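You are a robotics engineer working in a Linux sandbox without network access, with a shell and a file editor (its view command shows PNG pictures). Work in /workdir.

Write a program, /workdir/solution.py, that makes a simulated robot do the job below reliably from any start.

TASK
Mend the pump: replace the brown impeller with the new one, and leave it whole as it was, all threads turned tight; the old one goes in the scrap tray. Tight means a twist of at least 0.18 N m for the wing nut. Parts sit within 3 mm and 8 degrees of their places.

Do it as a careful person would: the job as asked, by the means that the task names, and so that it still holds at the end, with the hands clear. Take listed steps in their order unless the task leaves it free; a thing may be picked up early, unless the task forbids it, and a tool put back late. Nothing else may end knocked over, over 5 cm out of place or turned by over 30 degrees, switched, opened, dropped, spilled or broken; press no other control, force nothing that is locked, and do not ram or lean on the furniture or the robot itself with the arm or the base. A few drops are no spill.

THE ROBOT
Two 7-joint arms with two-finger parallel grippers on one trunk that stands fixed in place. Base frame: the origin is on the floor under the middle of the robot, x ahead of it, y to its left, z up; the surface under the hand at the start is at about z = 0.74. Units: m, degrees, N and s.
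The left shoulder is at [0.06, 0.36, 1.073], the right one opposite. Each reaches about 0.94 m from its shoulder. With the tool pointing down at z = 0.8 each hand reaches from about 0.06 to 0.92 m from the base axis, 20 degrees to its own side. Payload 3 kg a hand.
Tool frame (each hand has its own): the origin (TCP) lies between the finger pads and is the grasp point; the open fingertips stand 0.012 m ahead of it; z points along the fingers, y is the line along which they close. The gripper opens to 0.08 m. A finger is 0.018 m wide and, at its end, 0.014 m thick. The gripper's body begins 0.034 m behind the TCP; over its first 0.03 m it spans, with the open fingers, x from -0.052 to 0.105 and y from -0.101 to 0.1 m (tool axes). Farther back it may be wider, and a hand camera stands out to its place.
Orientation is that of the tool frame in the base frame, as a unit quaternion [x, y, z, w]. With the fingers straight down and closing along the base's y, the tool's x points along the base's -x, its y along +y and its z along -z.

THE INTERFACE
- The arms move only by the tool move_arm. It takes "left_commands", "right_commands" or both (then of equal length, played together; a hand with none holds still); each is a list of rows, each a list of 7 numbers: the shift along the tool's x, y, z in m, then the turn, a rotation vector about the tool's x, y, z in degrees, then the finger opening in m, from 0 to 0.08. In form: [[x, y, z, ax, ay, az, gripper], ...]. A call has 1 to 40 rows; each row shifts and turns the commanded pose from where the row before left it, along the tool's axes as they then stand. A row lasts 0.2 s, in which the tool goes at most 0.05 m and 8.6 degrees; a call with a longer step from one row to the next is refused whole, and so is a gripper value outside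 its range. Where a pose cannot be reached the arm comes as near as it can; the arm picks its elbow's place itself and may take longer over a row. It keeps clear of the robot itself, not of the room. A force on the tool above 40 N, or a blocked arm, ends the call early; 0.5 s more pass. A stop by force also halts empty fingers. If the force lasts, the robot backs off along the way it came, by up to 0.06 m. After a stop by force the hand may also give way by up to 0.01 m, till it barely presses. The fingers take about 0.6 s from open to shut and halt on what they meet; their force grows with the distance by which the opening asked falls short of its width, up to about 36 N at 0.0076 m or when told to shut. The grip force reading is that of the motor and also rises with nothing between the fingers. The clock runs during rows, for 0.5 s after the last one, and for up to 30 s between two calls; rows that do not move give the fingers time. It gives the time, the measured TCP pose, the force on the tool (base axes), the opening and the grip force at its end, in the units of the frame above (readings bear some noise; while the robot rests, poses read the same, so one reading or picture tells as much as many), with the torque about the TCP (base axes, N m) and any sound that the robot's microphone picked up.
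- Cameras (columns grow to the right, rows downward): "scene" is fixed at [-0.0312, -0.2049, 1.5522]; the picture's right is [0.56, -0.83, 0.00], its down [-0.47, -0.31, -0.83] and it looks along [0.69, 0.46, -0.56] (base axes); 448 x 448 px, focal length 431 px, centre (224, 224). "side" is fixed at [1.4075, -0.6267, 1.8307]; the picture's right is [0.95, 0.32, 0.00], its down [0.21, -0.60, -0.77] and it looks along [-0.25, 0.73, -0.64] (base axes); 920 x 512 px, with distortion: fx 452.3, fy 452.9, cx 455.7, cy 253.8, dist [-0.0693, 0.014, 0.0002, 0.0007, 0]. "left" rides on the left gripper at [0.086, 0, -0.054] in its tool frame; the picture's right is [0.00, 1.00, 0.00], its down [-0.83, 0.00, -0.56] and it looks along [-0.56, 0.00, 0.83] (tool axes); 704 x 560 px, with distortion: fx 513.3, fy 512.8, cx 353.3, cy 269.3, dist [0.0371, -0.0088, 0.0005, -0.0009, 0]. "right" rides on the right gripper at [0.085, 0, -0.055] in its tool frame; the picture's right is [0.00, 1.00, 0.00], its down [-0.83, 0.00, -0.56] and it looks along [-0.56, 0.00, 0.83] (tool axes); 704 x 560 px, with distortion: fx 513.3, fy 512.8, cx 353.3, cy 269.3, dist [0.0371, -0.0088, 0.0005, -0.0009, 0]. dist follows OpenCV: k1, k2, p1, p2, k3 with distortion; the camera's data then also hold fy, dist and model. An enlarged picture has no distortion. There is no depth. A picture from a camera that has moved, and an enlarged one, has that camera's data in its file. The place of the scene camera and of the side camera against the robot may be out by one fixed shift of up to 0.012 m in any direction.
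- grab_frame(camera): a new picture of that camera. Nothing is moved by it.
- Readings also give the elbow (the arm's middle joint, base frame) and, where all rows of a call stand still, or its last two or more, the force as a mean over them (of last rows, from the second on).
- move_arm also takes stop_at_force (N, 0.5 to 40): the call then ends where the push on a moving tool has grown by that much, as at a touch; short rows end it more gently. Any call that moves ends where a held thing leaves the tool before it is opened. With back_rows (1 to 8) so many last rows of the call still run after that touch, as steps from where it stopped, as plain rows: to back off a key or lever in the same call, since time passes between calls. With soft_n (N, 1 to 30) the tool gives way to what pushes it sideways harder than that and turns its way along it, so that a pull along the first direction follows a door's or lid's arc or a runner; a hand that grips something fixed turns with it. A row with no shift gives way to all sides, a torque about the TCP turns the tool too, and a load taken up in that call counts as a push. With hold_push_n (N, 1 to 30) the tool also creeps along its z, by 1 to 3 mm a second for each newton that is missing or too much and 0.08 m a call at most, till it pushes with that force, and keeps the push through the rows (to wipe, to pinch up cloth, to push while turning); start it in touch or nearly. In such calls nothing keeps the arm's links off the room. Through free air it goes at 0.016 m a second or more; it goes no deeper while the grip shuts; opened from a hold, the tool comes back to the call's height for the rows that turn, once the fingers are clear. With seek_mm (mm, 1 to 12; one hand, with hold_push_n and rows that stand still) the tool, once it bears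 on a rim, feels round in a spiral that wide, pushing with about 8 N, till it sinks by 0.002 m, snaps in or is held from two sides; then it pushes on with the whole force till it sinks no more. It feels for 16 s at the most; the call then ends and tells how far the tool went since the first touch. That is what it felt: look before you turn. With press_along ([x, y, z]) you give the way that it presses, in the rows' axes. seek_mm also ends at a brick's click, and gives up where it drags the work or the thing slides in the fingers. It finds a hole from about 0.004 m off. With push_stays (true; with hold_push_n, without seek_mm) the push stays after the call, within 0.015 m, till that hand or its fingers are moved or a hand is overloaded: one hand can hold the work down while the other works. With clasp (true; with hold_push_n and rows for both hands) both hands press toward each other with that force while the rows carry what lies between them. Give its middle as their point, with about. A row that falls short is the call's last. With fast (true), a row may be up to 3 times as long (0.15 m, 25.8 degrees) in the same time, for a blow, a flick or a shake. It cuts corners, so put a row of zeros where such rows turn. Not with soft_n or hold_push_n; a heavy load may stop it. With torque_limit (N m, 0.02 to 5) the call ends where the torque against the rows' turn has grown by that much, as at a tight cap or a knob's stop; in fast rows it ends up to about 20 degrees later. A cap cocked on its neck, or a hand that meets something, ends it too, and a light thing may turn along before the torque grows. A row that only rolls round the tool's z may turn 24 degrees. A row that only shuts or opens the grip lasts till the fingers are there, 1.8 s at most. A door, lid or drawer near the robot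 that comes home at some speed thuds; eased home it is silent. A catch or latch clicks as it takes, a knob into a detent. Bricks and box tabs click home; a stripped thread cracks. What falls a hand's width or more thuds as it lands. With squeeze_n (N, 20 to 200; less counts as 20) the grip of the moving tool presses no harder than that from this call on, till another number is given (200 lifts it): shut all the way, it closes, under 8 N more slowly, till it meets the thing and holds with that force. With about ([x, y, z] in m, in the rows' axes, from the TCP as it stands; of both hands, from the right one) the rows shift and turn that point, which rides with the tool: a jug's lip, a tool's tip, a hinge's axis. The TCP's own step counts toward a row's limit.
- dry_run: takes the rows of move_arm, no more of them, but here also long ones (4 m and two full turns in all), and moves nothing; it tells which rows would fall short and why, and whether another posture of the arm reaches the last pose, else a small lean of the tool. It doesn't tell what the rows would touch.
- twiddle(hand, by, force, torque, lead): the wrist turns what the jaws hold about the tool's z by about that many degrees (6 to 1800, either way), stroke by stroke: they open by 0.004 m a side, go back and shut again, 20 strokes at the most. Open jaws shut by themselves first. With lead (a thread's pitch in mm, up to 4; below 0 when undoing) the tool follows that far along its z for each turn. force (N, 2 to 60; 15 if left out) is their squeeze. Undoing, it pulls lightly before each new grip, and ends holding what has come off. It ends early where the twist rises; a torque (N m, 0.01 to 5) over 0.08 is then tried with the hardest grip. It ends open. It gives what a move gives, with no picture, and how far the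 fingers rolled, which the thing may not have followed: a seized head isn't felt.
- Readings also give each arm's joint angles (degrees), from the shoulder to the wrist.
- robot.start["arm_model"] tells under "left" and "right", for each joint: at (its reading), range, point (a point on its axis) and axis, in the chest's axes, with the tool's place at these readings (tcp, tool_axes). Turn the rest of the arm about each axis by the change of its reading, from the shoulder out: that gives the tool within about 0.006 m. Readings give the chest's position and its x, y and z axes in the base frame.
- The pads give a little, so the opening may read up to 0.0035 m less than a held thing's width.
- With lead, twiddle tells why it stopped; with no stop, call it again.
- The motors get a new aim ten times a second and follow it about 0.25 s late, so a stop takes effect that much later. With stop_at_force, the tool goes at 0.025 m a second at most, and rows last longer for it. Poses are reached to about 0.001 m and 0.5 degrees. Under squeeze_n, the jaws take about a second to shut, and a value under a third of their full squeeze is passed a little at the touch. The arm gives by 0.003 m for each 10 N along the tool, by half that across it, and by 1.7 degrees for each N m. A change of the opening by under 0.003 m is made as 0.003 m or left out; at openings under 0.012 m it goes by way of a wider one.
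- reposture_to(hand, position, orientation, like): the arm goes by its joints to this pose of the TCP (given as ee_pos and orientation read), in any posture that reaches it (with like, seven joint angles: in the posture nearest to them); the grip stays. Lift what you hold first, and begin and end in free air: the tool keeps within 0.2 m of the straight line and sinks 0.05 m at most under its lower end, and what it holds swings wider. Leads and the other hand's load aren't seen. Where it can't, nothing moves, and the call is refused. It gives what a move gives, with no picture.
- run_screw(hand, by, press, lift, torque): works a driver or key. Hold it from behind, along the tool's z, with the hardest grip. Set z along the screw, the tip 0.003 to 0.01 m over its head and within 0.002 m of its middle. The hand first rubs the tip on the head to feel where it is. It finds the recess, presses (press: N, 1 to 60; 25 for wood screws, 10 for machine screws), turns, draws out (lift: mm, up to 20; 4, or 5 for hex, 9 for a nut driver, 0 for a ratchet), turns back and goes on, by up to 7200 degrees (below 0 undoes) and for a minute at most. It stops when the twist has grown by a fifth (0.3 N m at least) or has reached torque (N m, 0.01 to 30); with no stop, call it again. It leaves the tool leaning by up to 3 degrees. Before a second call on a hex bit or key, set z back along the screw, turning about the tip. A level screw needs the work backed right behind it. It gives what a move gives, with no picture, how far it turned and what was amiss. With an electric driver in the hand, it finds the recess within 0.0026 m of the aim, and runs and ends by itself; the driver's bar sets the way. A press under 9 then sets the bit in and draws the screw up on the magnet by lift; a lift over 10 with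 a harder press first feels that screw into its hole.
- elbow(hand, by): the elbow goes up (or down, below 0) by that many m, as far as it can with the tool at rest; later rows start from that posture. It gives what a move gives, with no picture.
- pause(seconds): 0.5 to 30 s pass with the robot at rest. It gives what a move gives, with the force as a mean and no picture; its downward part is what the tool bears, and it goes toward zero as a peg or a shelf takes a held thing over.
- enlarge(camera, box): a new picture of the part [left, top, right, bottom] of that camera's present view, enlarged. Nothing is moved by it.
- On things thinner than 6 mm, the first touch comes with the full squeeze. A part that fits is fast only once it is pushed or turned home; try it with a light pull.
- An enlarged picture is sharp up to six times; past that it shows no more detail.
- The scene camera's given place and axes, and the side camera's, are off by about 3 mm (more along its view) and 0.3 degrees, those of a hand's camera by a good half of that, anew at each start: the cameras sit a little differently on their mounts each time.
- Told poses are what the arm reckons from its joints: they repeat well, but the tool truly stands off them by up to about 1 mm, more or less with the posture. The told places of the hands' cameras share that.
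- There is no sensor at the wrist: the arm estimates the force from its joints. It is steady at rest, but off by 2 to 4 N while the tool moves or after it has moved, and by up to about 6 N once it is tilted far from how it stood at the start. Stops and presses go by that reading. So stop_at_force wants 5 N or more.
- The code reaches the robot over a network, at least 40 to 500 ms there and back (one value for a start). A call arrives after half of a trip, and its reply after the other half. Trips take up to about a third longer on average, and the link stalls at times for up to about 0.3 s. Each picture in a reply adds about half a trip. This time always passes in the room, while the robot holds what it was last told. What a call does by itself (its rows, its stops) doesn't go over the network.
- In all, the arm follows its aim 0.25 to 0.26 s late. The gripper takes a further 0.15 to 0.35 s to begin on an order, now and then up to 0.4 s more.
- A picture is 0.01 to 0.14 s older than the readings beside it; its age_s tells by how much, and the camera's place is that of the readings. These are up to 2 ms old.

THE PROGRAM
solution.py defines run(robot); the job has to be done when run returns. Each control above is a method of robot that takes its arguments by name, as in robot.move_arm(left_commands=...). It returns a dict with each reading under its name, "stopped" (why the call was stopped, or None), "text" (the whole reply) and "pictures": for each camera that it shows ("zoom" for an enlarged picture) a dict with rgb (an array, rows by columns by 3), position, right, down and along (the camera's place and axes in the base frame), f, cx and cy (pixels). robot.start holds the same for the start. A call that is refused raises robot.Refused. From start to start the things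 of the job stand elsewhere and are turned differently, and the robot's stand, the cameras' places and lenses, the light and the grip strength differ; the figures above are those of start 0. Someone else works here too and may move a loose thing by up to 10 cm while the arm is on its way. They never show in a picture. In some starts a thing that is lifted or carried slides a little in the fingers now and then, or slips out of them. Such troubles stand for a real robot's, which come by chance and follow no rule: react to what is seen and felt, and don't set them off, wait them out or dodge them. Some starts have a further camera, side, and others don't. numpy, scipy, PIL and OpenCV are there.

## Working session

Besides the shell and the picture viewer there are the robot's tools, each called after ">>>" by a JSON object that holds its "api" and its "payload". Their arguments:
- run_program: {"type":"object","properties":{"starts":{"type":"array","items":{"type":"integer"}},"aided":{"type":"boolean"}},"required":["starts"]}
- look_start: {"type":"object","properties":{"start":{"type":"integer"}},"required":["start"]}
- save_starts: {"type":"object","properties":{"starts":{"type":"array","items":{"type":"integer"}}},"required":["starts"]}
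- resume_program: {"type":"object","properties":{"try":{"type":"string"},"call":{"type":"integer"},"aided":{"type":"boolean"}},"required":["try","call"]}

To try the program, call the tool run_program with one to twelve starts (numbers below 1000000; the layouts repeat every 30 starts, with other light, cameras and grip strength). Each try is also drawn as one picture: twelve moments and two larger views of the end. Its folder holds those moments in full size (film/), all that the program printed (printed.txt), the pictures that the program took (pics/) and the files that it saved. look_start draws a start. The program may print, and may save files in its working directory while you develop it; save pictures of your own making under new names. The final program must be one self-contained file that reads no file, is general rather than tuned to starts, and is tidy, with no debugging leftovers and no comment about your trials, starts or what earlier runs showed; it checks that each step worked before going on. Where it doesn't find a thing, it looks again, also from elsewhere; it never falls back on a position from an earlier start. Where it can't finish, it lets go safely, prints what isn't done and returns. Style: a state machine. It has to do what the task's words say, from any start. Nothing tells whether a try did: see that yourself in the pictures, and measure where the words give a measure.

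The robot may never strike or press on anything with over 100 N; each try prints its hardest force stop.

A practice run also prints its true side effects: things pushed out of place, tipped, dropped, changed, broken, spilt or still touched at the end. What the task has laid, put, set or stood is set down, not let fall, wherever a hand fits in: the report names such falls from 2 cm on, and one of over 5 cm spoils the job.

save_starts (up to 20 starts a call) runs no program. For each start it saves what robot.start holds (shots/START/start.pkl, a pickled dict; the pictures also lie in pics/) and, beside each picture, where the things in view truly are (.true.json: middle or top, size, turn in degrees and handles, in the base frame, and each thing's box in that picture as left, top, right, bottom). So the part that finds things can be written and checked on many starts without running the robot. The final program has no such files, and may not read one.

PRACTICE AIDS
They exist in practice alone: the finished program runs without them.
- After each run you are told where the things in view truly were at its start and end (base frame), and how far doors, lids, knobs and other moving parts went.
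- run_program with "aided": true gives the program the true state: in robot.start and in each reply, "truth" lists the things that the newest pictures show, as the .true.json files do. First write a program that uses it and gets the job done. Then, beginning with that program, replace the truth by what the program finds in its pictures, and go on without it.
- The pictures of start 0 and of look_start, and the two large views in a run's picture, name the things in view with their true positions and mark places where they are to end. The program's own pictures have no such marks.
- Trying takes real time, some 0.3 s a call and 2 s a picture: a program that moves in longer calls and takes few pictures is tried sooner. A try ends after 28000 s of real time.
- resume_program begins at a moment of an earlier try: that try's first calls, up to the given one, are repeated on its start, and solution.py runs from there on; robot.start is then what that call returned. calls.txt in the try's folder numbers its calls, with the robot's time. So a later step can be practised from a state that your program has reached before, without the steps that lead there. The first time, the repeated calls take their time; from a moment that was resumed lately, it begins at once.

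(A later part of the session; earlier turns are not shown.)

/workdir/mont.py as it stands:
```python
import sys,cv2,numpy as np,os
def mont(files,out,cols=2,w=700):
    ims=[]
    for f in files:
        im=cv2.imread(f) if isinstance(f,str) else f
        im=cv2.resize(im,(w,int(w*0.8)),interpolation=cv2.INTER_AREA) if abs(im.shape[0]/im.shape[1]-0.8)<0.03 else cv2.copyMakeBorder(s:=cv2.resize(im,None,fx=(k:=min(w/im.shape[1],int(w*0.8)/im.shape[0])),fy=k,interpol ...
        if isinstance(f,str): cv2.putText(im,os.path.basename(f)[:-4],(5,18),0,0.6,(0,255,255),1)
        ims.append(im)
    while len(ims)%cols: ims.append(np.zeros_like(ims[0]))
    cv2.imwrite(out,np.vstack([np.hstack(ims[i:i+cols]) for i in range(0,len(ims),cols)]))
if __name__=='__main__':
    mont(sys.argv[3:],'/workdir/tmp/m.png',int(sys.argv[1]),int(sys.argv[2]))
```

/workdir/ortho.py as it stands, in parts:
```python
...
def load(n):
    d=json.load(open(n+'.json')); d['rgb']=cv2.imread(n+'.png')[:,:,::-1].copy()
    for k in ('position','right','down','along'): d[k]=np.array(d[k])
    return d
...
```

View /workdir/tmp/m.png

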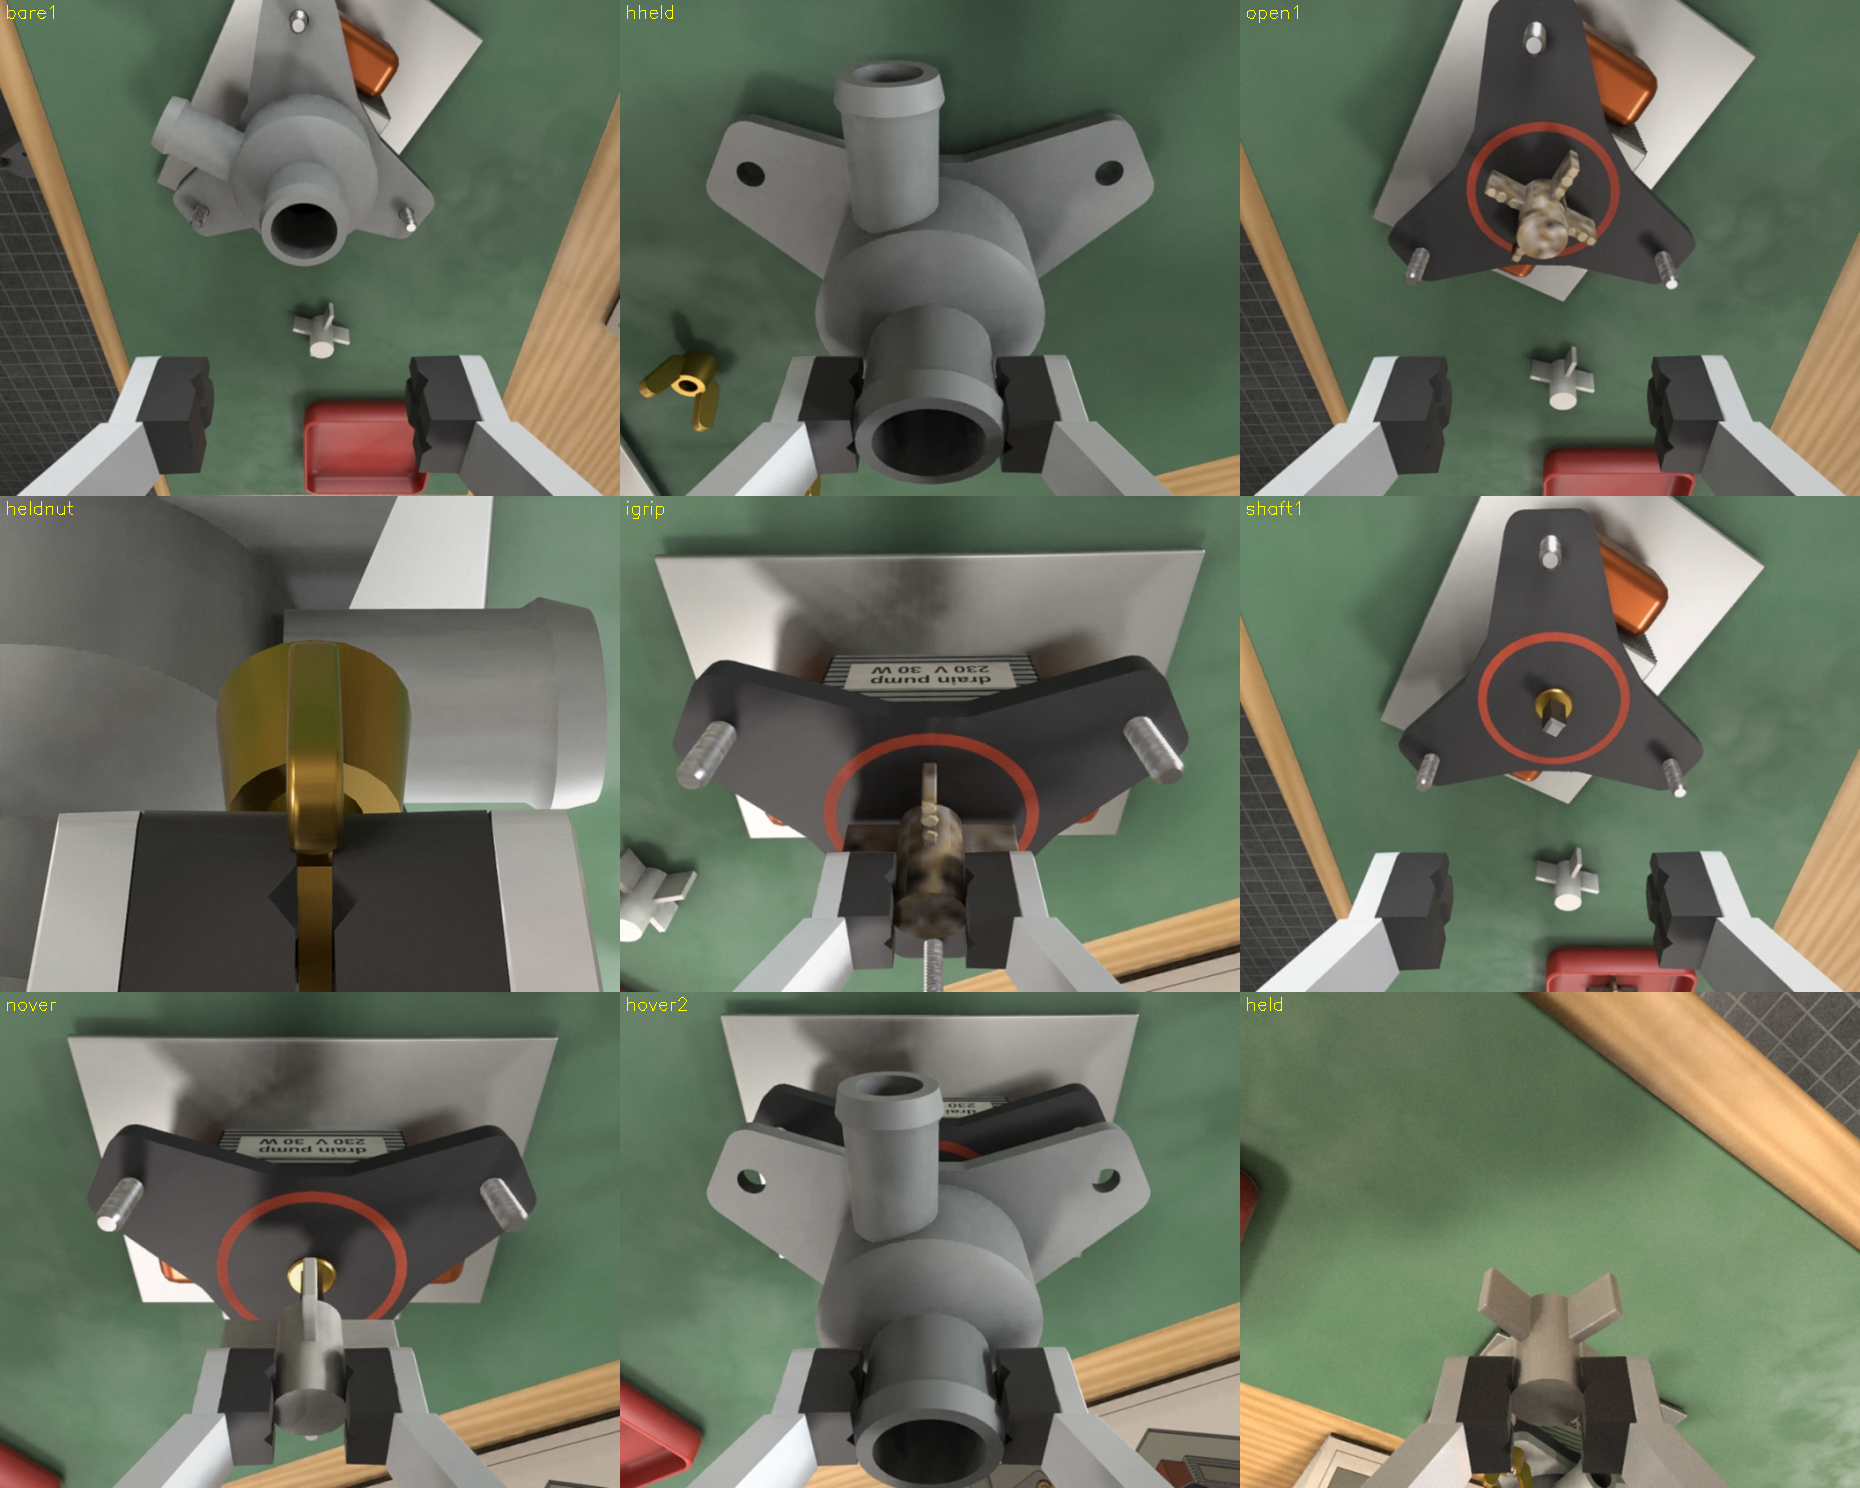

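```bash
cd /workdir; ls runs/002_start0/*.png; python3 mont.py 3 620 runs/002_start0/pz0.png runs/002_start0/pz1.png runs/002_start0/pz2.png runs/002_start0/iz.png runs/009_start0/nutfreez.png runs/008_start0/shaftz1.png; cat runs/002_start0/pz0.json
```

```text
runs/002_start0/a.png
runs/002_start0/film.png
runs/002_start0/i.png
runs/002_start0/iz.png
runs/002_start0/p0.png
runs/002_start0/p1.png
runs/002_start0/p2.png
runs/002_start0/p3.png
runs/002_start0/pz0.png
runs/002_start0/pz1.png
runs/002_start0/pz2.png
runs/002_start0/pz3.png
runs/002_start0/z0.png
runs/002_start0/z1.png
runs/002_start0/z2.png
runs/002_start0/z3.png
{"position": [0.4813, 0.158, 0.9748], "right": [-0.0011, 1.0, -0.0011], "down": [0.8301, 0.0016, 0.5577], "along": [0.5577, -0.0003, -0.8301], "f": 905.8, "cx": 357.4, "cy": 332.9, "age_s": 0.028}
```

View /workdir/tmp/m.png

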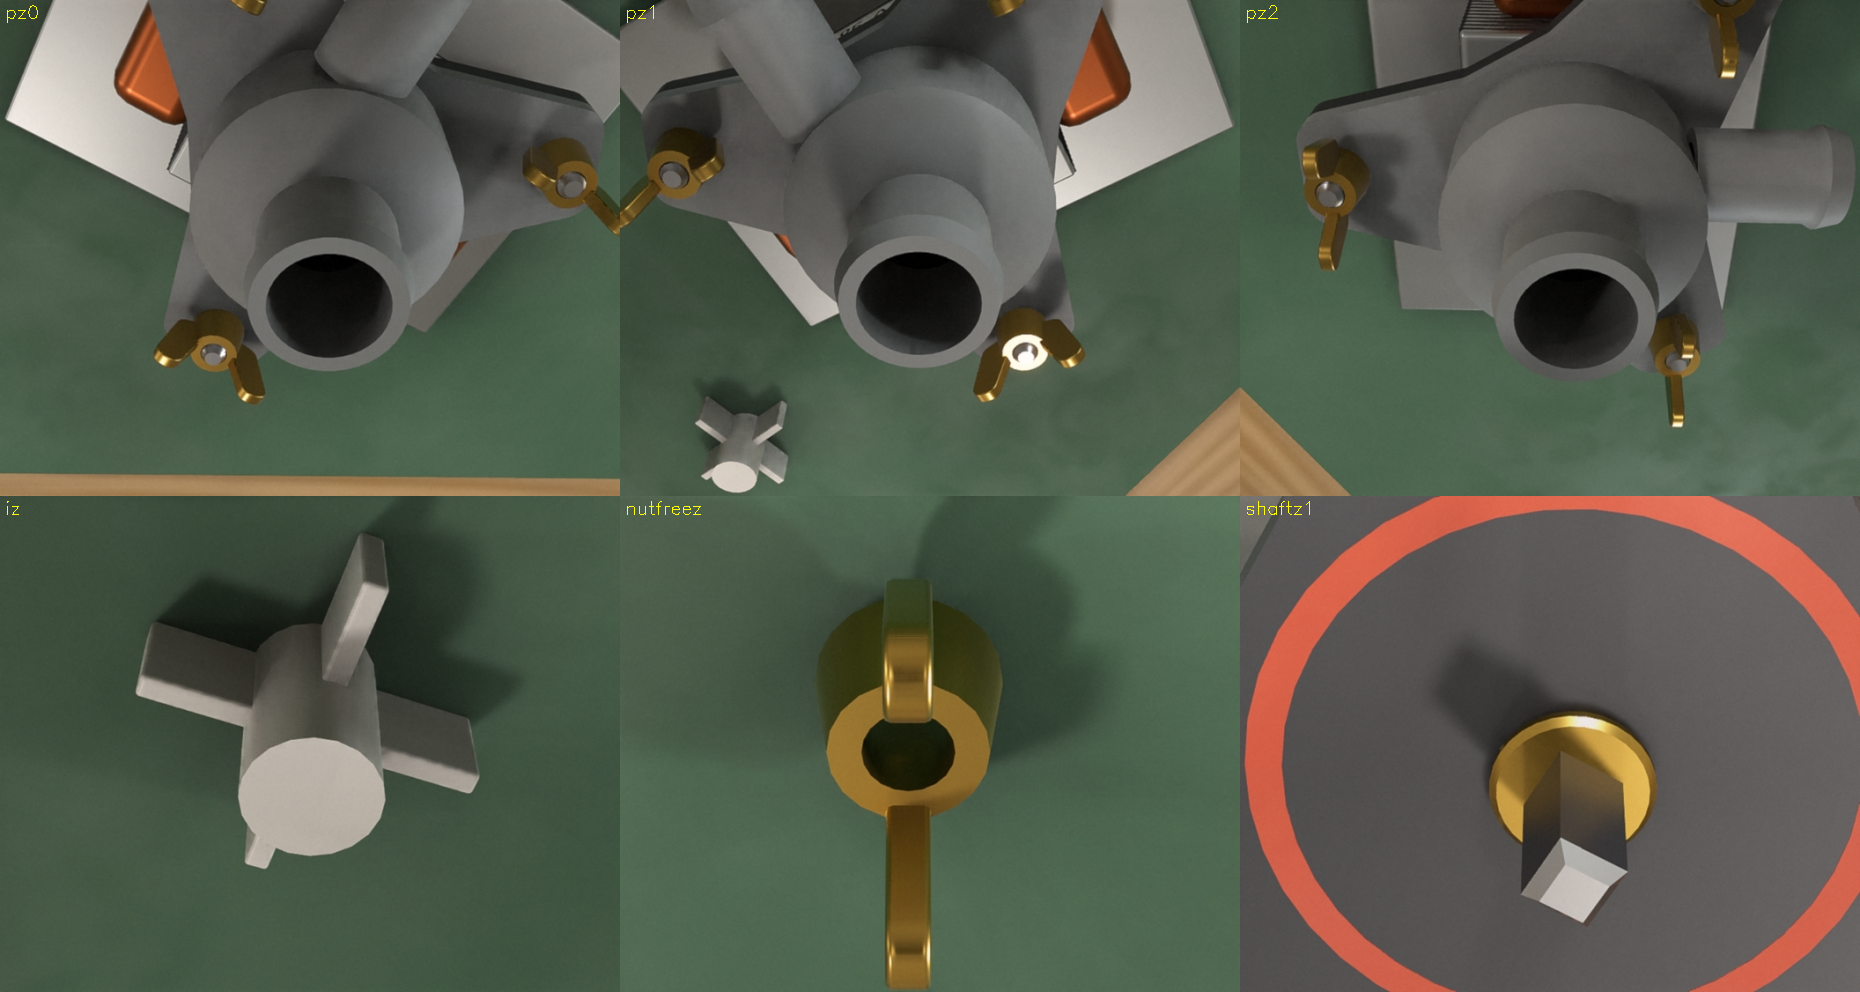

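```bash
mkdir -p /workdir/src; cd /workdir; cat > src/a_geom.py <<'EOF'
import cv2
import numpy as np
from scipy.spatial.transform import Rotation

MM = 0.001


# ---------------------------------------------------------------- poses

def unit(v):
    return v / np.maximum(np.linalg.norm(v, axis=-1, keepdims=True), 1e-12)


def turn(axis, degrees):
    return Rotation.from_euler(axis, degrees, degrees=True).as_matrix()


def pose(position=(0, 0, 0), rotation=np.eye(3)):
    frame = np.eye(4)
    frame[:3, :3], frame[:3, 3] = rotation, position
    return frame


def upright(x, y, z, yaw=0.0):
    return pose((x, y, z), turn('z', yaw))


def carry(frame, points):
    return np.asarray(points) @ frame[:3, :3].T + frame[:3, 3]


def nudged(frame, step):
    """The frame shifted by step[:3] and turned about its own origin by step[3:]."""
    return pose(frame[:3, 3] + step[:3], Rotation.from_rotvec(step[3:]).as_matrix() @ frame[:3, :3])


def gap(frame, other):
    """The step that takes `other` to `frame`."""
    twist = Rotation.from_matrix(frame[:3, :3] @ other[:3, :3].T).as_rotvec()
    return np.r_[frame[:3, 3] - other[:3, 3], twist]


def heading(frame):
    return float(np.degrees(np.arctan2(frame[1, 0] - frame[0, 1], frame[0, 0] + frame[1, 1])))


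def lean(frame):
    return float(np.degrees(np.arccos(np.clip(frame[2, 2], -1, 1))))


def wrap(degrees, period=360.0):
    return (degrees + period / 2) % period - period / 2


def spread(shift, height, tilt, yaw):
    """Standard deviations of a pose: mm across, mm up, degrees of tilt and of yaw."""
    return np.r_[np.array([shift, shift, height]) * MM, np.radians([tilt, tilt, yaw])]


# ---------------------------------------------------------------- shapes

def circle(radius, z, count=32):
    angles = np.arange(count) * 2 * np.pi / count
    return np.c_[radius * np.cos(angles), radius * np.sin(angles), np.full(count, float(z))]


def box(x0, x1, y0, y1):
    return [(x0, y0), (x1, y0), (x1, y1), (x0, y1)]


class Shape:
    """A part as the camera sees it: points on its edges and the convex bodies that hide them.

    Sizes are given in mm, outlines counter-clockwise.
    """

    def __init__(self, spacing):
        self.spacing = spacing * MM
        self.rows = np.zeros((0, 13))
        self.bodies = []
        self.corners = np.zeros((0, 3))

    def add_edges(self, starts, ends, normals_a, normals_b):
        starts, ends, normals_a, normals_b = (
            v.reshape(-1, 3) for v in np.broadcast_arrays(starts, ends, normals_a, normals_b))
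        lengths = np.linalg.norm(ends - starts, axis=1) / self.spacing
        counts = np.maximum(1, np.floor(lengths + 0.37)).astype(int)
        of = np.repeat(np.arange(len(counts)), counts)
        share = (np.concatenate([np.arange(n) for n in counts]) + 0.5) / counts[of]
        points = starts[of] + share[:, None] * (ends - starts)[of]
        rows = np.c_[points, unit(ends - starts)[of], normals_a[of], normals_b[of], (lengths / counts)[of]]
        self.rows = np.vstack([self.rows, rows])

    def loft(self, rings, frame=np.eye(4), edges=True, opaque=True):
        rings = carry(frame, np.asarray(rings, float) * MM)
        onward = np.roll(rings, -1, axis=1)
        around, along = onward - rings, np.diff(rings + onward, axis=0)
        sides = unit(np.cross(around[:-1] + around[1:], along))
        axis = unit(np.cross(rings[0], onward[0]).sum(0))
        cap = np.broadcast_to(axis, (1,) + rings.shape[1:])
        faces = np.concatenate([-cap, sides, cap])
        if edges:
            self.add_edges(rings, onward, faces[:-1], faces[1:])
            self.add_edges(rings[:-1], rings[1:], np.roll(sides, 1, axis=1), sides)
        if opaque:
            self.corners = np.vstack([self.corners, rings.reshape(-1, 3)])
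            for k, normals in enumerate(sides):
                normals = np.vstack([normals, axis, -axis])
                reach = (normals @ rings[k:k + 2].reshape(-1, 3).T).max(1)
                self.bodies.append(np.c_[normals, reach])
        return self

    def lathe(self, profile, frame=np.eye(4), count=32, **kinds):
        return self.loft([circle(r, z, count) for r, z in profile], frame, **kinds)

    def prism(self, outline, low, high, frame=np.eye(4), **kinds):
        return self.loft([np.c_[outline, np.full(len(outline), z)] for z in (low, high)], frame, **kinds)

    def mark(self, loop, frame=np.eye(4)):
        """A closed line on a face that looks along the frame's z."""
        loop = carry(frame, np.asarray(loop) * MM)
        self.add_edges(loop, np.roll(loop, -1, axis=0), frame[:3, 2], -frame[:3, 2] * 0)
        return self

    def outline(self, eye):
        """Points, tangents and weights of the edges that face `eye` (own frame)."""
        points, a, b = self.rows[:, :3], self.rows[:, 6:9], self.rows[:, 9:12]
        sight = unit(eye - points)
        front_a, front_b = (a * sight).sum(1) > 0, (b * sight).sum(1) > 0
        rim = front_a != front_b
        crease = front_a & front_b & ((a * b).sum(1) < 0.8)
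        rows = self.rows[rim | crease]
        return rows[:, :3], rows[:, 3:6], rows[:, 12] * np.where(rim, 1.0, 0.5)[rim | crease]

    def hides(self, eye, points, grow=-0.2 * MM):
        """Which of the points lie behind or in the part, seen from `eye` (own frame)."""
        hidden = np.zeros(len(points), bool)
        for body in self.bodies:
            outside = points @ body[:, :3].T - body[:, 3] - grow
            rate = (eye - points) @ body[:, :3].T + 1e-15
            cut = -outside / rate
            enter = np.where(rate < 0, cut, 0).max(1)
            leave = np.where(rate > 0, cut, 1).min(1)
            hidden |= np.maximum(enter, 0) < leave
        return hidden
EOF
cat > src/c_view.py <<'EOF'


# ---------------------------------------------------------------- pictures

class View:
    """A picture with its camera's pose and the fingers that stand in it."""

    def __init__(self, picture, correction):
        self.rgb = np.asarray(picture['rgb'])
        axes = np.array([picture['right'], picture['down'], picture['along']]).T
        self.told = pose(picture['position'], Rotation.from_matrix(axes).as_matrix())
        self.camera = self.told @ correction
        self.focal = np.array([picture['f'], picture.get('fy', picture['f'])])
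        self.centre = np.array([picture['cx'], picture['cy']]) - PIXEL_MIDDLE
        self.dist = np.array(picture.get('dist', np.zeros(5)), float)
        self.size = np.array(self.rgb.shape[1::-1])
        self.tone = cv2.GaussianBlur(np.sqrt(self.rgb.astype(np.float32) / 255 + 0.02), (0, 0), 0.9)
        self.blockers = []

    @property
    def eye(self):
        return self.camera[:3, 3]

    def local(self, points):
        return (np.asarray(points) - self.eye) @ self.camera[:3, :3]

    def project(self, points):
        q = self.local(points)
        x, y = np.clip(np.moveaxis(q[..., :2] / np.maximum(q[..., 2:], 1e-3), -1, 0), -1.5, 1.5)
        k1, k2, p1, p2, k3 = self.dist
        r = x * x + y * y
        gain = 1 + r * (k1 + r * (k2 + r * k3))
        bent = np.stack([x * gain + 2 * p1 * x * y + p2 * (r + 2 * x * x),
                         y * gain + 2 * p2 * x * y + p1 * (r + 2 * y * y)], -1)
        return bent * self.focal + self.centre

    def on_level(self, pixels, z):
        """Where the pixels' rays meet the level z."""
        matrix = np.array([[self.focal[0], 0, self.centre[0]], [0, self.focal[1], self.centre[1]], [0, 0, 1]])
        flat = cv2.undistortPoints(np.asarray(pixels, float).reshape(-1, 1, 2), matrix, self.dist)[:, 0]
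        rays = np.c_[flat, np.ones(len(flat))] @ self.camera[:3, :3].T
        return self.eye + rays * ((z - self.eye[2]) / np.minimum(rays[:, 2], -1e-3))[:, None]

    def holds(self, pixels, margin=0):
        return ((pixels >= margin) & (pixels <= self.size - 1 - margin)).all(-1)

    def hidden(self, points, others=()):
        """Which points lie behind the fingers or behind the (shape, pose, margin) of `others`."""
        covered = np.zeros(len(points), bool)
        for shape, frame, grow in [*self.blockers, *others]:
            back = np.linalg.inv(frame)
            covered |= shape.hides(carry(back, self.eye), carry(back, points), grow)
        return covered

    def edges_of(self, shape, frame, others=()):
        """The edge points of a part that this picture can show, in the part's frame."""
        eye = carry(np.linalg.inv(frame), self.eye)
        points, tangents, weights = shape.outline(eye)
        placed = carry(frame, points)
        keep = self.holds(self.project(placed), 3) & (self.local(placed)[:, 2] > 0.02)
        keep[keep] = ~shape.hides(eye, points[keep])
        keep[keep] = ~self.hidden(placed[keep], others)
        return points[keep], tangents[keep], weights[keep]

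    def normals(self, points, tangents):
        """Unit normals in the picture of edges in space, and how broadside they are seen."""
        run = self.project(points + tangents * MM) - self.project(points)
        broadside = np.linalg.norm(run, axis=1) * self.local(points)[:, 2] / (self.focal[0] * MM)
        return unit(run[:, ::-1] * [-1, 1]), np.minimum(broadside, 1)

    def steps_near(self, pixels, normals, reach, count=4):
        """The offsets and strengths of the clearest colour steps along each normal."""
        stride = max(1.0, reach / 24)
        offsets = np.arange(-np.ceil(reach / stride) - 2, np.ceil(reach / stride) + 3) * stride
        line = pixels[:, None] + normals[:, None] * offsets[:, None]
        profile = 0
        for aside in (-1.5, 0, 1.5):
            at = (line + aside * (normals[:, ::-1] * [-1, 1])[:, None]).astype(np.float32)
            profile = profile + cv2.remap(self.tone, at[..., 0], at[..., 1], cv2.INTER_LINEAR,
                                          borderMode=cv2.BORDER_REPLICATE)
        slope = np.linalg.norm(profile[:, 2:] - profile[:, :-2], axis=2) / (6 * stride)
        before, here, after = slope[:, :-2], slope[:, 1:-1], slope[:, 2:]
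        peaks = np.where((here > before) & (here >= after), here, 0)
        place = offsets[2:-2] + stride * 0.5 * (before - after) / np.minimum(before + after - 2 * here, -1e-9)
        best = np.argsort(-peaks, axis=1)[:, :count]
        strength = np.take_along_axis(peaks, best, 1) ** 2
        return np.take_along_axis(place, best, 1), strength / (strength + CLEAR_STEP ** 2)


class Guess:
    """A part's pose under adjustment, tied to `prior` with the standard deviations `sigma`."""

    def __init__(self, shape, frame, sigma, prior=None):
        self.shape, self.pose, self.sigma = shape, frame.copy(), sigma
        self.prior = (frame if prior is None else prior).copy()
        self.score = self.support = 0.0


class Match:
    """The edge points of one part in one picture, with the colour steps found near them."""

    def __init__(self, view, guess, others, reach):
        self.view, self.guess = view, guess
        self.points, tangents, self.weights = view.edges_of(guess.shape, guess.pose, others)
        if len(self.points):
            placed = carry(guess.pose, self.points)
            self.pixels = view.project(placed)
            self.normals, broadside = view.normals(placed, tangents @ guess.pose[:3, :3].T)
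            self.weights = self.weights * broadside
            self.scale = view.focal[0] / np.median(view.local(placed)[:, 2])
            self.offsets, self.strengths = view.steps_near(self.pixels, self.normals, max(4, reach * self.scale))

    def misses(self, blur):
        """For each point: how far its edge lies from it (m), and how sure that edge is."""
        moved = ((self.view.project(carry(self.guess.pose, self.points)) - self.pixels) * self.normals).sum(1)
        errors = (self.offsets - moved[:, None]) / self.scale
        blur = max(blur, 0.8 / self.scale)
        likely = self.strengths * np.exp(-0.5 * np.minimum((errors / blur) ** 2, 60))
        total = likely.sum(1) + 1e-12
        return (likely * errors).sum(1) / total, likely.max(1), blur

    def slopes(self):
        """How the points move along their normals with a step of the part, and of the camera."""
        placed = carry(self.guess.pose, self.points)
        q = self.view.local(placed)
        across = np.c_[self.normals, -(self.normals * q[:, :2]).sum(1) / q[:, 2]]
        across *= (self.view.focal[0] / self.scale / q[:, 2])[:, None]
        push = across @ self.view.camera[:3, :3].T
        return (np.c_[push, np.cross(placed - self.guess.pose[:3, 3], push)],
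                -np.c_[across, np.cross(q, across)])


def fit(guesses, views, reaches=(4, 2, 1, 0.6), others=(), mount=None):
    """Moves the guesses till their edges lie on those in the pictures.

    `reaches` are the search widths in mm, round by round. With `mount`, a Guess of the camera's
    correction, that is adjusted too. Each guess gets the share of its edges found (score) and
    their amount (support).
    """
    unknowns = list(guesses) + ([mount] if mount else [])
    matches = []
    for reach in reaches:
        matches = []
        for view in views:
            for guess in guesses:
                around = [(g.shape, g.pose, -0.2 * MM) for g in guesses if g is not guess]
                matches.append(Match(view, guess, around + list(others), reach * MM))
        matches = [m for m in matches if len(m.points)]
        for blur in np.array([0.5, 0.4, 0.3, 0.25]) * reach * MM:
            weight = np.concatenate([1 / g.sigma ** 2 for g in unknowns])
            matrix = np.diag(weight)
            pull = weight * np.concatenate([gap(g.prior, g.pose) for g in unknowns])
            for match in matches:
                errors, likely, width = match.misses(blur)
                slopes = np.zeros((len(errors), len(weight)))
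                first = 6 * guesses.index(match.guess)
                slopes[:, first:first + 6], of_camera = match.slopes()
                if mount:
                    slopes[:, -6:] = of_camera
                trust = match.weights * likely / (likely + 0.15) / (EDGE_DOUBT * width) ** 2
                matrix += slopes.T @ (slopes * trust[:, None])
                pull += slopes.T @ (errors * trust)
            for guess, step in zip(unknowns, np.linalg.solve(matrix, pull).reshape(-1, 6)):
                guess.pose = nudged(guess.pose, step)
            if mount:
                for view in views:
                    view.camera = view.told @ mount.pose
    for guess in guesses:
        own = [m for m in matches if m.guess is guess]
        guess.support = float(sum(m.weights @ m.misses(0.3 * MM)[1] for m in own))
        guess.score = guess.support / max(sum(m.weights.sum() for m in own), 1.0)
    return matches
EOF
python3 - <<'EOF'
import json,glob,collections,numpy as np
S=collections.defaultdict(set)
for s in range(20):
    T={}
    for f in glob.glob(f'/workdir/shots/{s}/**/*.true.json',recursive=True):
        for t in json.load(open(f)):
            if 'centre' in t: T[t['name']]=t; S[t['name']].add(tuple(t['size']))
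    m=np.array(T['drain pump motor']['centre'][:2]); y=np.radians(T['drain pump motor']['yaw']); ax=m-0.004*np.array([-np.sin(y),np.cos(y)])
    g=lambda n: np.array(T[n]['centre'][:2]) if n in T else np.array([np.nan]*2)
    L=T['drain pump leaflet']
    print(s,'pump',ax.round(3),T['drain pump motor']['yaw'],'imp',g('impeller'),'d %.3f'%np.linalg.norm(g('impeller')-ax),'tray',g('scrap tray'),'di %.3f'%np.linalg.norm(g('impeller')-g('scrap tray')),'board',g('green parts board'),'leaf',L['centre'][:2],L['yaw'],'dx %.3f'%(L['centre'][0]-ax[0]))
for k,v in S.items(): print(k,v)
EOF
```

```text
Traceback (most recent call last):
  File "<stdin>", line 8, in <module>
KeyError: 'drain pump motor'
```

```bash
cd /workdir; ls shots | head -30; ls -R shots/0 | head; ls pics | head
```

```text
0
1
10
11
12
13
14
15
16
17
18
19
2
3
4
5
6
7
8
9
shots/0:
pics
start.pkl

shots/0/pics:
000_left.json
000_left.png
000_left.true.json
000_right.json
000_right.png
```

```bash
cd /workdir; python3 - <<'EOF'
import json,glob,collections,numpy as np
S=collections.defaultdict(set)
for s in range(20):
    T={}
    for f in glob.glob(f'/workdir/shots/{s}/pics/*.true.json'):
        for t in json.load(open(f)):
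            if 'centre' in t: T[t['name']]=t; S[t['name']].add(tuple(t['size']))
    M=T.get('drain pump motor') or T.get('pump housing')
    if not M: print(s,list(T)); continue
    m=np.array(M['centre'][:2]); y=np.radians(M['yaw']); ax=m-0.004*np.array([-np.sin(y),np.cos(y)])
    g=lambda n: np.array(T[n]['centre'][:2]) if n in T else np.array([np.nan]*2)
    L=T['drain pump leaflet']
    print(s,'pump',ax.round(3),M['yaw'],'imp',g('impeller'),'d %.3f'%np.linalg.norm(g('impeller')-ax),'tray',g('scrap tray'),'di %.3f'%np.linalg.norm(g('impeller')-g('scrap tray')),'board',g('green parts board'),'leaf',L['centre'][:2],L['yaw'],'dx %.3f'%(L['centre'][0]-ax[0]))
for k,v in S.items(): print(k,v)
EOF
```

```text
0 []
1 []
2 []
3 []
4 []
5 []
6 []
7 []
8 []
9 []
10 []
11 []
12 []
13 []
14 []
15 []
16 []
17 []
18 []
19 []
```

```bash
cd /workdir; ls shots/0/pics; head -c 900 shots/0/pics/000_left.true.json; echo; head -c 600 shots/0/pics/000_scene.true.json
```

```text
000_left.json
000_left.png
000_left.true.json
000_right.json
000_right.png
000_right.true.json
000_scene.json
000_scene.png
000_scene.true.json
000_side.json
000_side.png
000_side.true.json
{"time_s": 0.0, "things": [{"name": "drain pump motor", "centre": [0.566, 0.159, 0.784], "size": [0.15, 0.118, 0.069], "yaw": -121.0, "tilt": 0, "foot_top_z": [0.75, 0.819], "box": [-19, -28, 213, 197]}, {"name": "impeller", "centre": [0.572, 0.008, 0.762], "size": [0.042, 0.042, 0.025], "yaw": 160.0, "tilt": 0, "foot_top_z": [0.75, 0.775]}, {"name": "pump housing", "centre": [0.566, 0.159, 0.832], "size": [0.112, 0.121, 0.061], "yaw": -121.0, "tilt": 0, "foot_top_z": [0.802, 0.863], "box": [-19, 0, 155, 195]}, {"name": "wing nut", "centre": [0.609, 0.133, 0.817], "size": [0.029, 0.014, 0.021], "yaw": -121.0, "tilt": 0, "foot_top_z":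 [0.807, 0.828], "box": [-12, 169, 43, 203]}, {"name": "wing nut", "centre": [0.562, 0.215, 0.817], "size": [0.029, 0.014, 0.021], "yaw": -121.0, "tilt": 0, "foot_top_z": [0.807, 0.828], "box": [98, 97, 150, 133]}, {"name": "wing nut", "centre": [0.515, 0.137
{"time_s": 0.0, "things": [{"name": "drain pump motor", "centre": [0.566, 0.159, 0.784], "size": [0.15, 0.118, 0.069], "yaw": -121.0, "tilt": 0, "foot_top_z": [0.75, 0.819], "box": [204, 307, 274, 368]}, {"name": "impeller", "centre": [0.572, 0.008, 0.762], "size": [0.042, 0.042, 0.025], "yaw": 160.0, "tilt": 0, "foot_top_z": [0.75, 0.775], "box": [291, 354, 306, 371]}, {"name": "pump housing", "centre": [0.566, 0.159, 0.832], "size": [0.112, 0.121, 0.061], "yaw": -121.0, "tilt": 0, "foot_top_z": [0.802, 0.863], "box": [213, 298, 264, 344]}, {"name": "wing nut", "centre": [0.609, 0.133, 0.817]
```

```bash
cd /workdir; python3 - <<'EOF'
import json,glob,collections,numpy as np
S=collections.defaultdict(set)
for s in range(20):
    T={}
    for f in glob.glob(f'/workdir/shots/{s}/pics/*.true.json'):
        for t in json.load(open(f))['things']:
            if 'centre' in t: T[t['name']]=t; S[t['name']].add(tuple(t['size']))
    M=T.get('drain pump motor') or T.get('pump housing')
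    m=np.array(M['centre'][:2]); y=np.radians(M['yaw']); ax=m-0.004*np.array([-np.sin(y),np.cos(y)])
    g=lambda n: np.array(T[n]['centre'][:2]) if n in T else np.array([np.nan]*2)
    L=T['drain pump leaflet']
    print(s,'pump',ax.round(3),M['yaw'],'imp',g('impeller'),'d %.3f'%np.linalg.norm(g('impeller')-ax),'tray',g('scrap tray'),'di %.3f'%np.linalg.norm(g('impeller')-g('scrap tray')),'board',g('green parts board'),'leaf',L['centre'][:2],L['yaw'],'dx %.3f'%(L['centre'][0]-ax[0]))
for k,v in S.items(): print(k,v)
EOF
```

```text
0 pump [0.563 0.161] -121.0 imp [0.572 0.008] d 0.153 tray [ 0.612 -0.132] di 0.146 board [0.575 0.159] leaf [0.878, 0.205] -90.0 dx 0.315Traceback (most recent call last):
  File "<stdin>", line 11, in <module>
KeyError: 'drain pump leaflet'
```

```bash
cd /workdir; python3 - <<'EOF'
import json,glob,collections,numpy as np
S=collections.defaultdict(set)
for s in range(20):
    T={}
    for f in glob.glob(f'/workdir/shots/{s}/pics/*.true.json'):
        for t in json.load(open(f))['things']:
            if 'centre' in t: T[t['name']]=t; S[t['name']].add(tuple(t['size']))
    M=T.get('drain pump motor') or T.get('pump housing')
    m=np.array(M['centre'][:2]); y=np.radians(M['yaw']); ax=m-0.004*np.array([-np.sin(y),np.cos(y)])
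    g=lambda n: np.array(T[n]['centre'][:2]) if n in T else np.array([np.nan]*2)
    print(s,'pump',ax.round(3),M['yaw'],'imp',g('impeller'),'d %.3f'%np.linalg.norm(g('impeller')-ax),'tray',g('scrap tray'),'di %.3f'%np.linalg.norm(g('impeller')-g('scrap tray')),'board',g('green parts board'),'leaf',g('drain pump leaflet'),'dx %.3f'%(g('drain pump leaflet')[0]-ax[0]))
for k,v in S.items(): print(k,v)
EOF
```

```text
0 pump [0.563 0.161] -121.0 imp [0.572 0.008] d 0.153 tray [ 0.612 -0.132] di 0.146 board [0.575 0.159] leaf [0.878 0.205] dx 0.315
1 pump [0.75  0.203] -103.0 imp [ 0.734 -0.048] d 0.251 tray [ 0.736 -0.178] di 0.130 board [0.689 0.111] leaf [nan nan] dx nan
2 pump [0.799 0.129] -87.0 imp [0.633 0.01 ] d 0.204 tray [ 0.779 -0.144] di 0.212 board [0.739 0.146] leaf [nan nan] dx nan
3 pump [0.656 0.017] -128.0 imp [ 0.681 -0.143] d 0.162 tray [ 0.724 -0.272] di 0.136 board [0.681 0.018] leaf [nan nan] dx nan
4 pump [0.524 0.313] -69.0 imp [0.429 0.065] d 0.265 tray [ 0.563 -0.032] di 0.165 board [0.588 0.221] leaf [nan nan] dx nan
5 pump [0.741 0.287] -105.0 imp [0.619 0.08 ] d 0.240 tray [ 0.769 -0.053] di 0.200 board [0.739 0.239] leaf [nan nan] dx nan
6 pump [0.714 0.108] -72.0 imp [ 0.614 -0.097] d 0.228 tray [ 0.729 -0.159] di 0.131 board [0.744 0.089] leaf [nan nan] dx nan
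7 pump [0.618 0.191] -93.0 imp [ 0.715 -0.088] d 0.296 tray [ 0.736 -0.2  ] di 0.114 board [0.687 0.089] leaf [nan nan] dx nan
8 pump [0.787 0.145] -115.0 imp [ 0.738 -0.113] d 0.262 tray [ 0.787 -0.215] di 0.113 board [0.75  0.076] leaf [nan nan] dx nan
9 pump [0.65  0.189] -81.0 imp [ 0.619 -0.098] d 0.289 tray [ 0.711 -0.198] di 0.136 board [0.675 0.092] leaf [nan nan] dx nan
10 pump [0.722 0.208] -109.0 imp [0.721 0.006] d 0.202 tray [ 0.781 -0.141] di 0.159 board [0.731 0.148] leaf [nan nan] dx nan
11 pump [0.618 0.144] -143.0 imp [ 0.617 -0.101] d 0.245 tray [ 0.677 -0.238] di 0.150 board [0.639 0.052] leaf [0.917 0.096] dx 0.299
12 pump [0.661 0.133] -106.0 imp [ 0.552 -0.022] d 0.190 tray [ 0.674 -0.068] di 0.130 board [0.703 0.165] leaf [nan nan] dx nan
13 pump [0.789 0.077] -68.0 imp [0.752 0.318] d 0.244 tray [ 0.779 -0.091] di 0.410 board [0.743 0.2  ] leaf [nan nan] dx nan
14 pump [0.754 0.235] -94.0 imp [0.583 0.023] d 0.273 tray [ 0.728 -0.043] di 0.159 board [0.683 0.246] leaf [nan nan] dx nan
15 pump [ 0.747 -0.089] -94.0 imp [ 0.533 -0.093] d 0.214 tray [ 0.735 -0.254] di 0.258 board [0.697 0.037] leaf [0.972 0.022] dx 0.225
16 pump [0.708 0.335] -79.0 imp [0.713 0.045] d 0.290 tray [ 0.771 -0.055] di 0.116 board [0.725 0.234] leaf [nan nan] dx nan
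17 pump [0.746 0.189] -112.0 imp [ 0.74  -0.108] d 0.298 tray [ 0.785 -0.2  ] di 0.102 board [0.745 0.09 ] leaf [nan nan] dx nan
18 pump [0.709 0.242] -117.0 imp [0.693 0.023] d 0.219 tray [ 0.722 -0.155] di 0.180 board [0.692 0.136] leaf [0.97 0.14] dx 0.261
19 pump [0.731 0.262] -84.0 imp [ 0.687 -0.03 ] d 0.295 tray [ 0.794 -0.121] di 0.140 board [0.748 0.168] leaf [nan nan] dx nan
drain pump motor {(0.15, 0.118, 0.069)}
impeller {(0.042, 0.042, 0.025)}
pump housing {(0.112, 0.121, 0.061)}
wing nut {(0.029, 0.014, 0.021)}
scrap tray {(0.11, 0.11, 0.022)}
green parts board {(0.78, 0.3, 0.01)}
drain pump leaflet {(0.42, 0.193, 0.265)}
```

```bash
cd /workdir; cat > dev_parts.py <<'EOF'
PIXEL_MIDDLE=0.5; CLEAR_STEP=0.010; EDGE_DOUBT=2.0
D=dict(plx=75,ply=55,plz=3, ply0=0, stud_R=54, stud_a=30,stud_R2=54, stud_r=3, stud_top=69, stud_ch=0.6,
  tip=63, tipw=10, sh=59.5, shw=12.5, rootw=21.5, root=25, fl0=46, fl1=52, hf1=57,
  ring0=24.3, ring1=27.3, col_r=7, col_z=53.5, sq=3, sq_top=68, sq_ch=1,
  body_r=29, body_r1=29, body_z=83, cone_z=91, neck_r=13.5, barb_z0=106,barb_z1=108, barb_r=15, top_r=13.6, top=113, bore=10.5, hole_r=3.6,
  ox=10, oz=70, o_r=10.5, o_y0=24, o_b0=51,o_b1=53, o_br=12, o_end=58,o_er=10.6, o_bore=8,
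  n_r0=7,n_r1=5.8,n_h=10,n_bore=3.3,w_t=1.35, wx0=6,wz0=6,wr0=3,wx1=11.5,wz1=18,wr1=3,
  i_r=8,i_h=25,v_r=21,v_t=1.5,v_h=12,v_z0=0)
def studs(d):
    a=np.radians(d['stud_a']); return [(0,d['stud_R']),(-d['stud_R2']*np.cos(a),-d['stud_R2']*np.sin(a)),(d['stud_R2']*np.cos(a),-d['stud_R2']*np.sin(a))]
def ears(d):
    out=[]
    for a,dr in ((0,0),(90+d['stud_a'],d['stud_R2']-d['stud_R']),(270-d['stud_a'],d['stud_R2']-d['stud_R'])):
        half=[(d['rootw'],d['root']),(d['shw'],d['sh']+dr),(d['tipw'],d['tip']+dr)]
        e=np.array(half+[(-x,y) for x,y in half[::-1]])
        out.append(e@turn('z',a)[:2,:2].T)
    return out
def flange(s,d,z0,z1):
    E=ears(d); s.prism(np.vstack(E),z0,z1,opaque=False)
    for e in E: s.prism(e,z0,z1,edges=False)
    s.prism(np.vstack([e[[0,-1]] for e in E]),z0,z1,edges=False)
def motor(d=D):
    s=Shape(2.5)
    s.prism(box(-d['plx'],d['plx'],-d['ply']+d['ply0'],d['ply']+d['ply0']),0,d['plz'])
    s.prism(box(-32,32,-30,30),d['plz'],d['fl0'],edges=False)
    s.prism(box(-52,52,-16,16),d['plz'],40,edges=False)
    flange(s,d,d['fl0'],d['fl1'])
    for x,y in studs(d):
        s.lathe([(d['stud_r'],d['fl1']),(d['stud_r'],d['stud_top']-d['stud_ch']),(d['stud_r']-d['stud_ch'],d['stud_top'])],upright(x*MM,y*MM,0),count=20)
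    s.mark(circle(d['ring0'],d['fl1'],48)); s.mark(circle(d['ring1'],d['fl1'],48))
    s.lathe([(d['col_r'],d['fl1']),(d['col_r'],d['col_z'])])
    q=lambda h,z: np.c_[box(-h,h,-h,h),[z]*4]
    s.loft([q(d['sq'],d['col_z']),q(d['sq'],d['sq_top']-d['sq_ch']),q(d['sq']-d['sq_ch'],d['sq_top'])])
    return s
def housing(d=D):
    s=Shape(2.5)
    flange(s,d,d['fl1'],d['hf1'])
    s.lathe([(d['body_r'],d['hf1']),(d['body_r1'],d['body_z']),(d['neck_r'],d['cone_z']),(d['neck_r'],d['barb_z0']),(d['barb_r'],d['barb_z1']),(d['top_r'],d['top'])],count=48)
    s.mark(circle(d['bore'],d['top']))
    for x,y in studs(d): s.mark(circle(d['hole_r'],d['hf1'],16),upright(x*MM,y*MM,0))
    f=pose((d['ox']*MM,0,d['oz']*MM),turn('x',90))
    s.lathe([(d['o_r'],d['o_y0']),(d['o_r'],d['o_b0']),(d['o_br'],d['o_b1']),(d['o_er'],d['o_end'])],f)
    s.mark(circle(d['o_bore'],d['o_end']),f)
    return s
def nut(d=D):
    s=Shape(0.8)
    s.lathe([(d['n_r0'],0),(d['n_r1'],d['n_h'])]); s.mark(circle(d['n_bore'],d['n_h']))
    w=np.array(d.get('wing',[(4.5,3),(7,3),(14,14),(14.5,18),(13,21),(10,21),(3.8,10)]),float)
    for a in (0,180): s.prism(w,-d['w_t'],d['w_t'],pose(rotation=turn('z',a)@turn('x',90)))
    return s
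def impeller(d=D):
    s=Shape(1.2)
    s.lathe([(d['i_r'],0),(d['i_r'],d['i_h'])])
    for a in (0,90): s.prism(box(-d['v_r'],d['v_r'],-d['v_t'],d['v_t']),d['v_z0'],d['v_h'],upright(0,0,0,a))
    return s
def finger():
    s=Shape(2)
    s.prism(box(-9,9,0,14),-12,12)
    s.loft([np.c_[box(-12,12,12,40),[-34]*4],np.c_[box(-9,9,2,16),[-10]*4]])
    return s
EOF
cat > devv.py <<'EOF'
import json,glob,os
for f in ('src/a_geom.py','dev_parts.py','src/c_view.py'): exec(open('/workdir/'+f).read())
MOUNT=pose((0.0853,0,-0.0553),np.array([[0,1,0],[-np.cos(np.radians(34)),0,-np.sin(np.radians(34))],[-np.sin(np.radians(34)),0,np.cos(np.radians(34))]]).T)
FINGER=finger()
def loadv(n,corr=np.eye(4),width=None,grow=2.5):
    d=json.load(open('/workdir/runs/'+n+'.json')); d['rgb']=cv2.imread('/workdir/runs/'+n+'.png')[:,:,::-1].copy()
    v=View(d,corr); v.name=n; v.meta=d
    w=width if width is not None else d.get('width',0.08)
    v.tool=v.told@np.linalg.inv(MOUNT); v.width=w
    v.blockers=[(FINGER,v.tool@upright(0,0,0,a)@pose((0,w/2,0)),grow*MM) for a in (0,180)]
    return v
def truth(n):
    t=json.load(open('/workdir/runs/'+n+'.true.json')); return t['things'] if isinstance(t,dict) else t
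def draw(view,items,scale=1,crop=None,others=()):
    im=np.clip(255*(view.rgb[:,:,::-1]/255.)**0.75,0,255).astype(np.uint8)
    im=cv2.resize(im,None,fx=scale,fy=scale,interpolation=cv2.INTER_CUBIC); allp=[]
    for sh,fr in items:
        p,t,w=view.edges_of(sh,fr,[(s2,f2,-0.2*MM) for s2,f2 in items if f2 is not fr]+list(others))
        px=(view.project(carry(fr,p))+0.5)*scale-0.5; allp.append(px)
        for q in px: cv2.circle(im,(int(round(q[0]*16)),int(round(q[1]*16))),14,(0,0,255),-1,cv2.LINE_AA,4)
    if crop and sum(map(len,allp)):
        a=np.vstack(allp); lo=np.maximum(a.min(0)-crop,0).astype(int); hi=(a.max(0)+crop).astype(int); im=im[lo[1]:hi[1],lo[0]:hi[0]]
    return im
def show(ims,cols=3,w=620,out='/workdir/tmp/m.png'):
    import mont; mont.mont(ims,out,cols,w)
def pp(f): return '(%.2f %.2f %.2f) yaw %.2f tilt %.2f'%(*(f[:3,3]*1000),heading(f),lean(f))
def pg(f): g=gap(f,np.eye(4)); return '%s mm %s deg'%((g[:3]*1000).round(2),np.degrees(g[3:]).round(3))
EOF
cat > tmp/t1.py <<'EOF'
exec(open('/workdir/devv.py').read())
import time
M=motor();H=housing()
P=upright(0.5622,0.1617,0.75,-121)
vs=[loadv('008_start0/shaft%d'%i) for i in range(3)]+[loadv('008_start0/shaftz%d'%i) for i in range(3)]
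print([pg(np.linalg.inv(pose(v.meta['tcp'],Rotation.from_quat(v.meta['quat']).as_matrix()))@v.told@np.linalg.inv(MOUNT)) for v in vs[:3]])
g=Guess(M,P,spread(10,0.3,0.3,5)); m=Guess(None,np.eye(4),spread(2.5,2.5,0.25,0.25))
t=time.time(); fit([g],vs[:3],(8,5,3,2,1),mount=m); print(time.time()-t)
print(pp(g.pose),g.score,pg(m.pose))
for v in vs: v.camera=v.told@m.pose
hv=[loadv('007_start0/bare%d'%i,m.pose) for i in range(3)]
show([draw(v,[(M,g.pose)]) for v in vs[:3]]+[draw(v,[(M,g.pose),(H,g.pose.copy())]) for v in hv],3,660)
EOF
python3 tmp/t1.py 2>&1 | tail; PYTHONPATH=/workdir python3 tmp/t1.py
```

```text
['[ 0.28 -0.03  0.4 ] mm [-0.006 -0.217  0.098] deg', '[0.76 0.26 0.37] mm [-0.041 -0.276  0.137] deg', '[ 1.25 -0.99  0.38] mm [ 0.006 -0.146 -0.145] deg']
0.10185790061950684
(562.90 161.66 749.98) yaw -121.15 tilt 0.43 0.5667516764599181 [0.24 4.86 1.1 ] mm [0.641 0.119 0.109] degTraceback (most recent call last):
  File "/workdir/tmp/t1.py", line 1, in <module>
    exec(open('/workdir/devv.py').read())
    ~~~~^^^^^^^^^^^^^^^^^^^^^^^^^^^^^^^^^
  File "<string>", line 2, in <module>
  File "<string>", line 1, in <module>
ModuleNotFoundError: No module named 'cv2'
```

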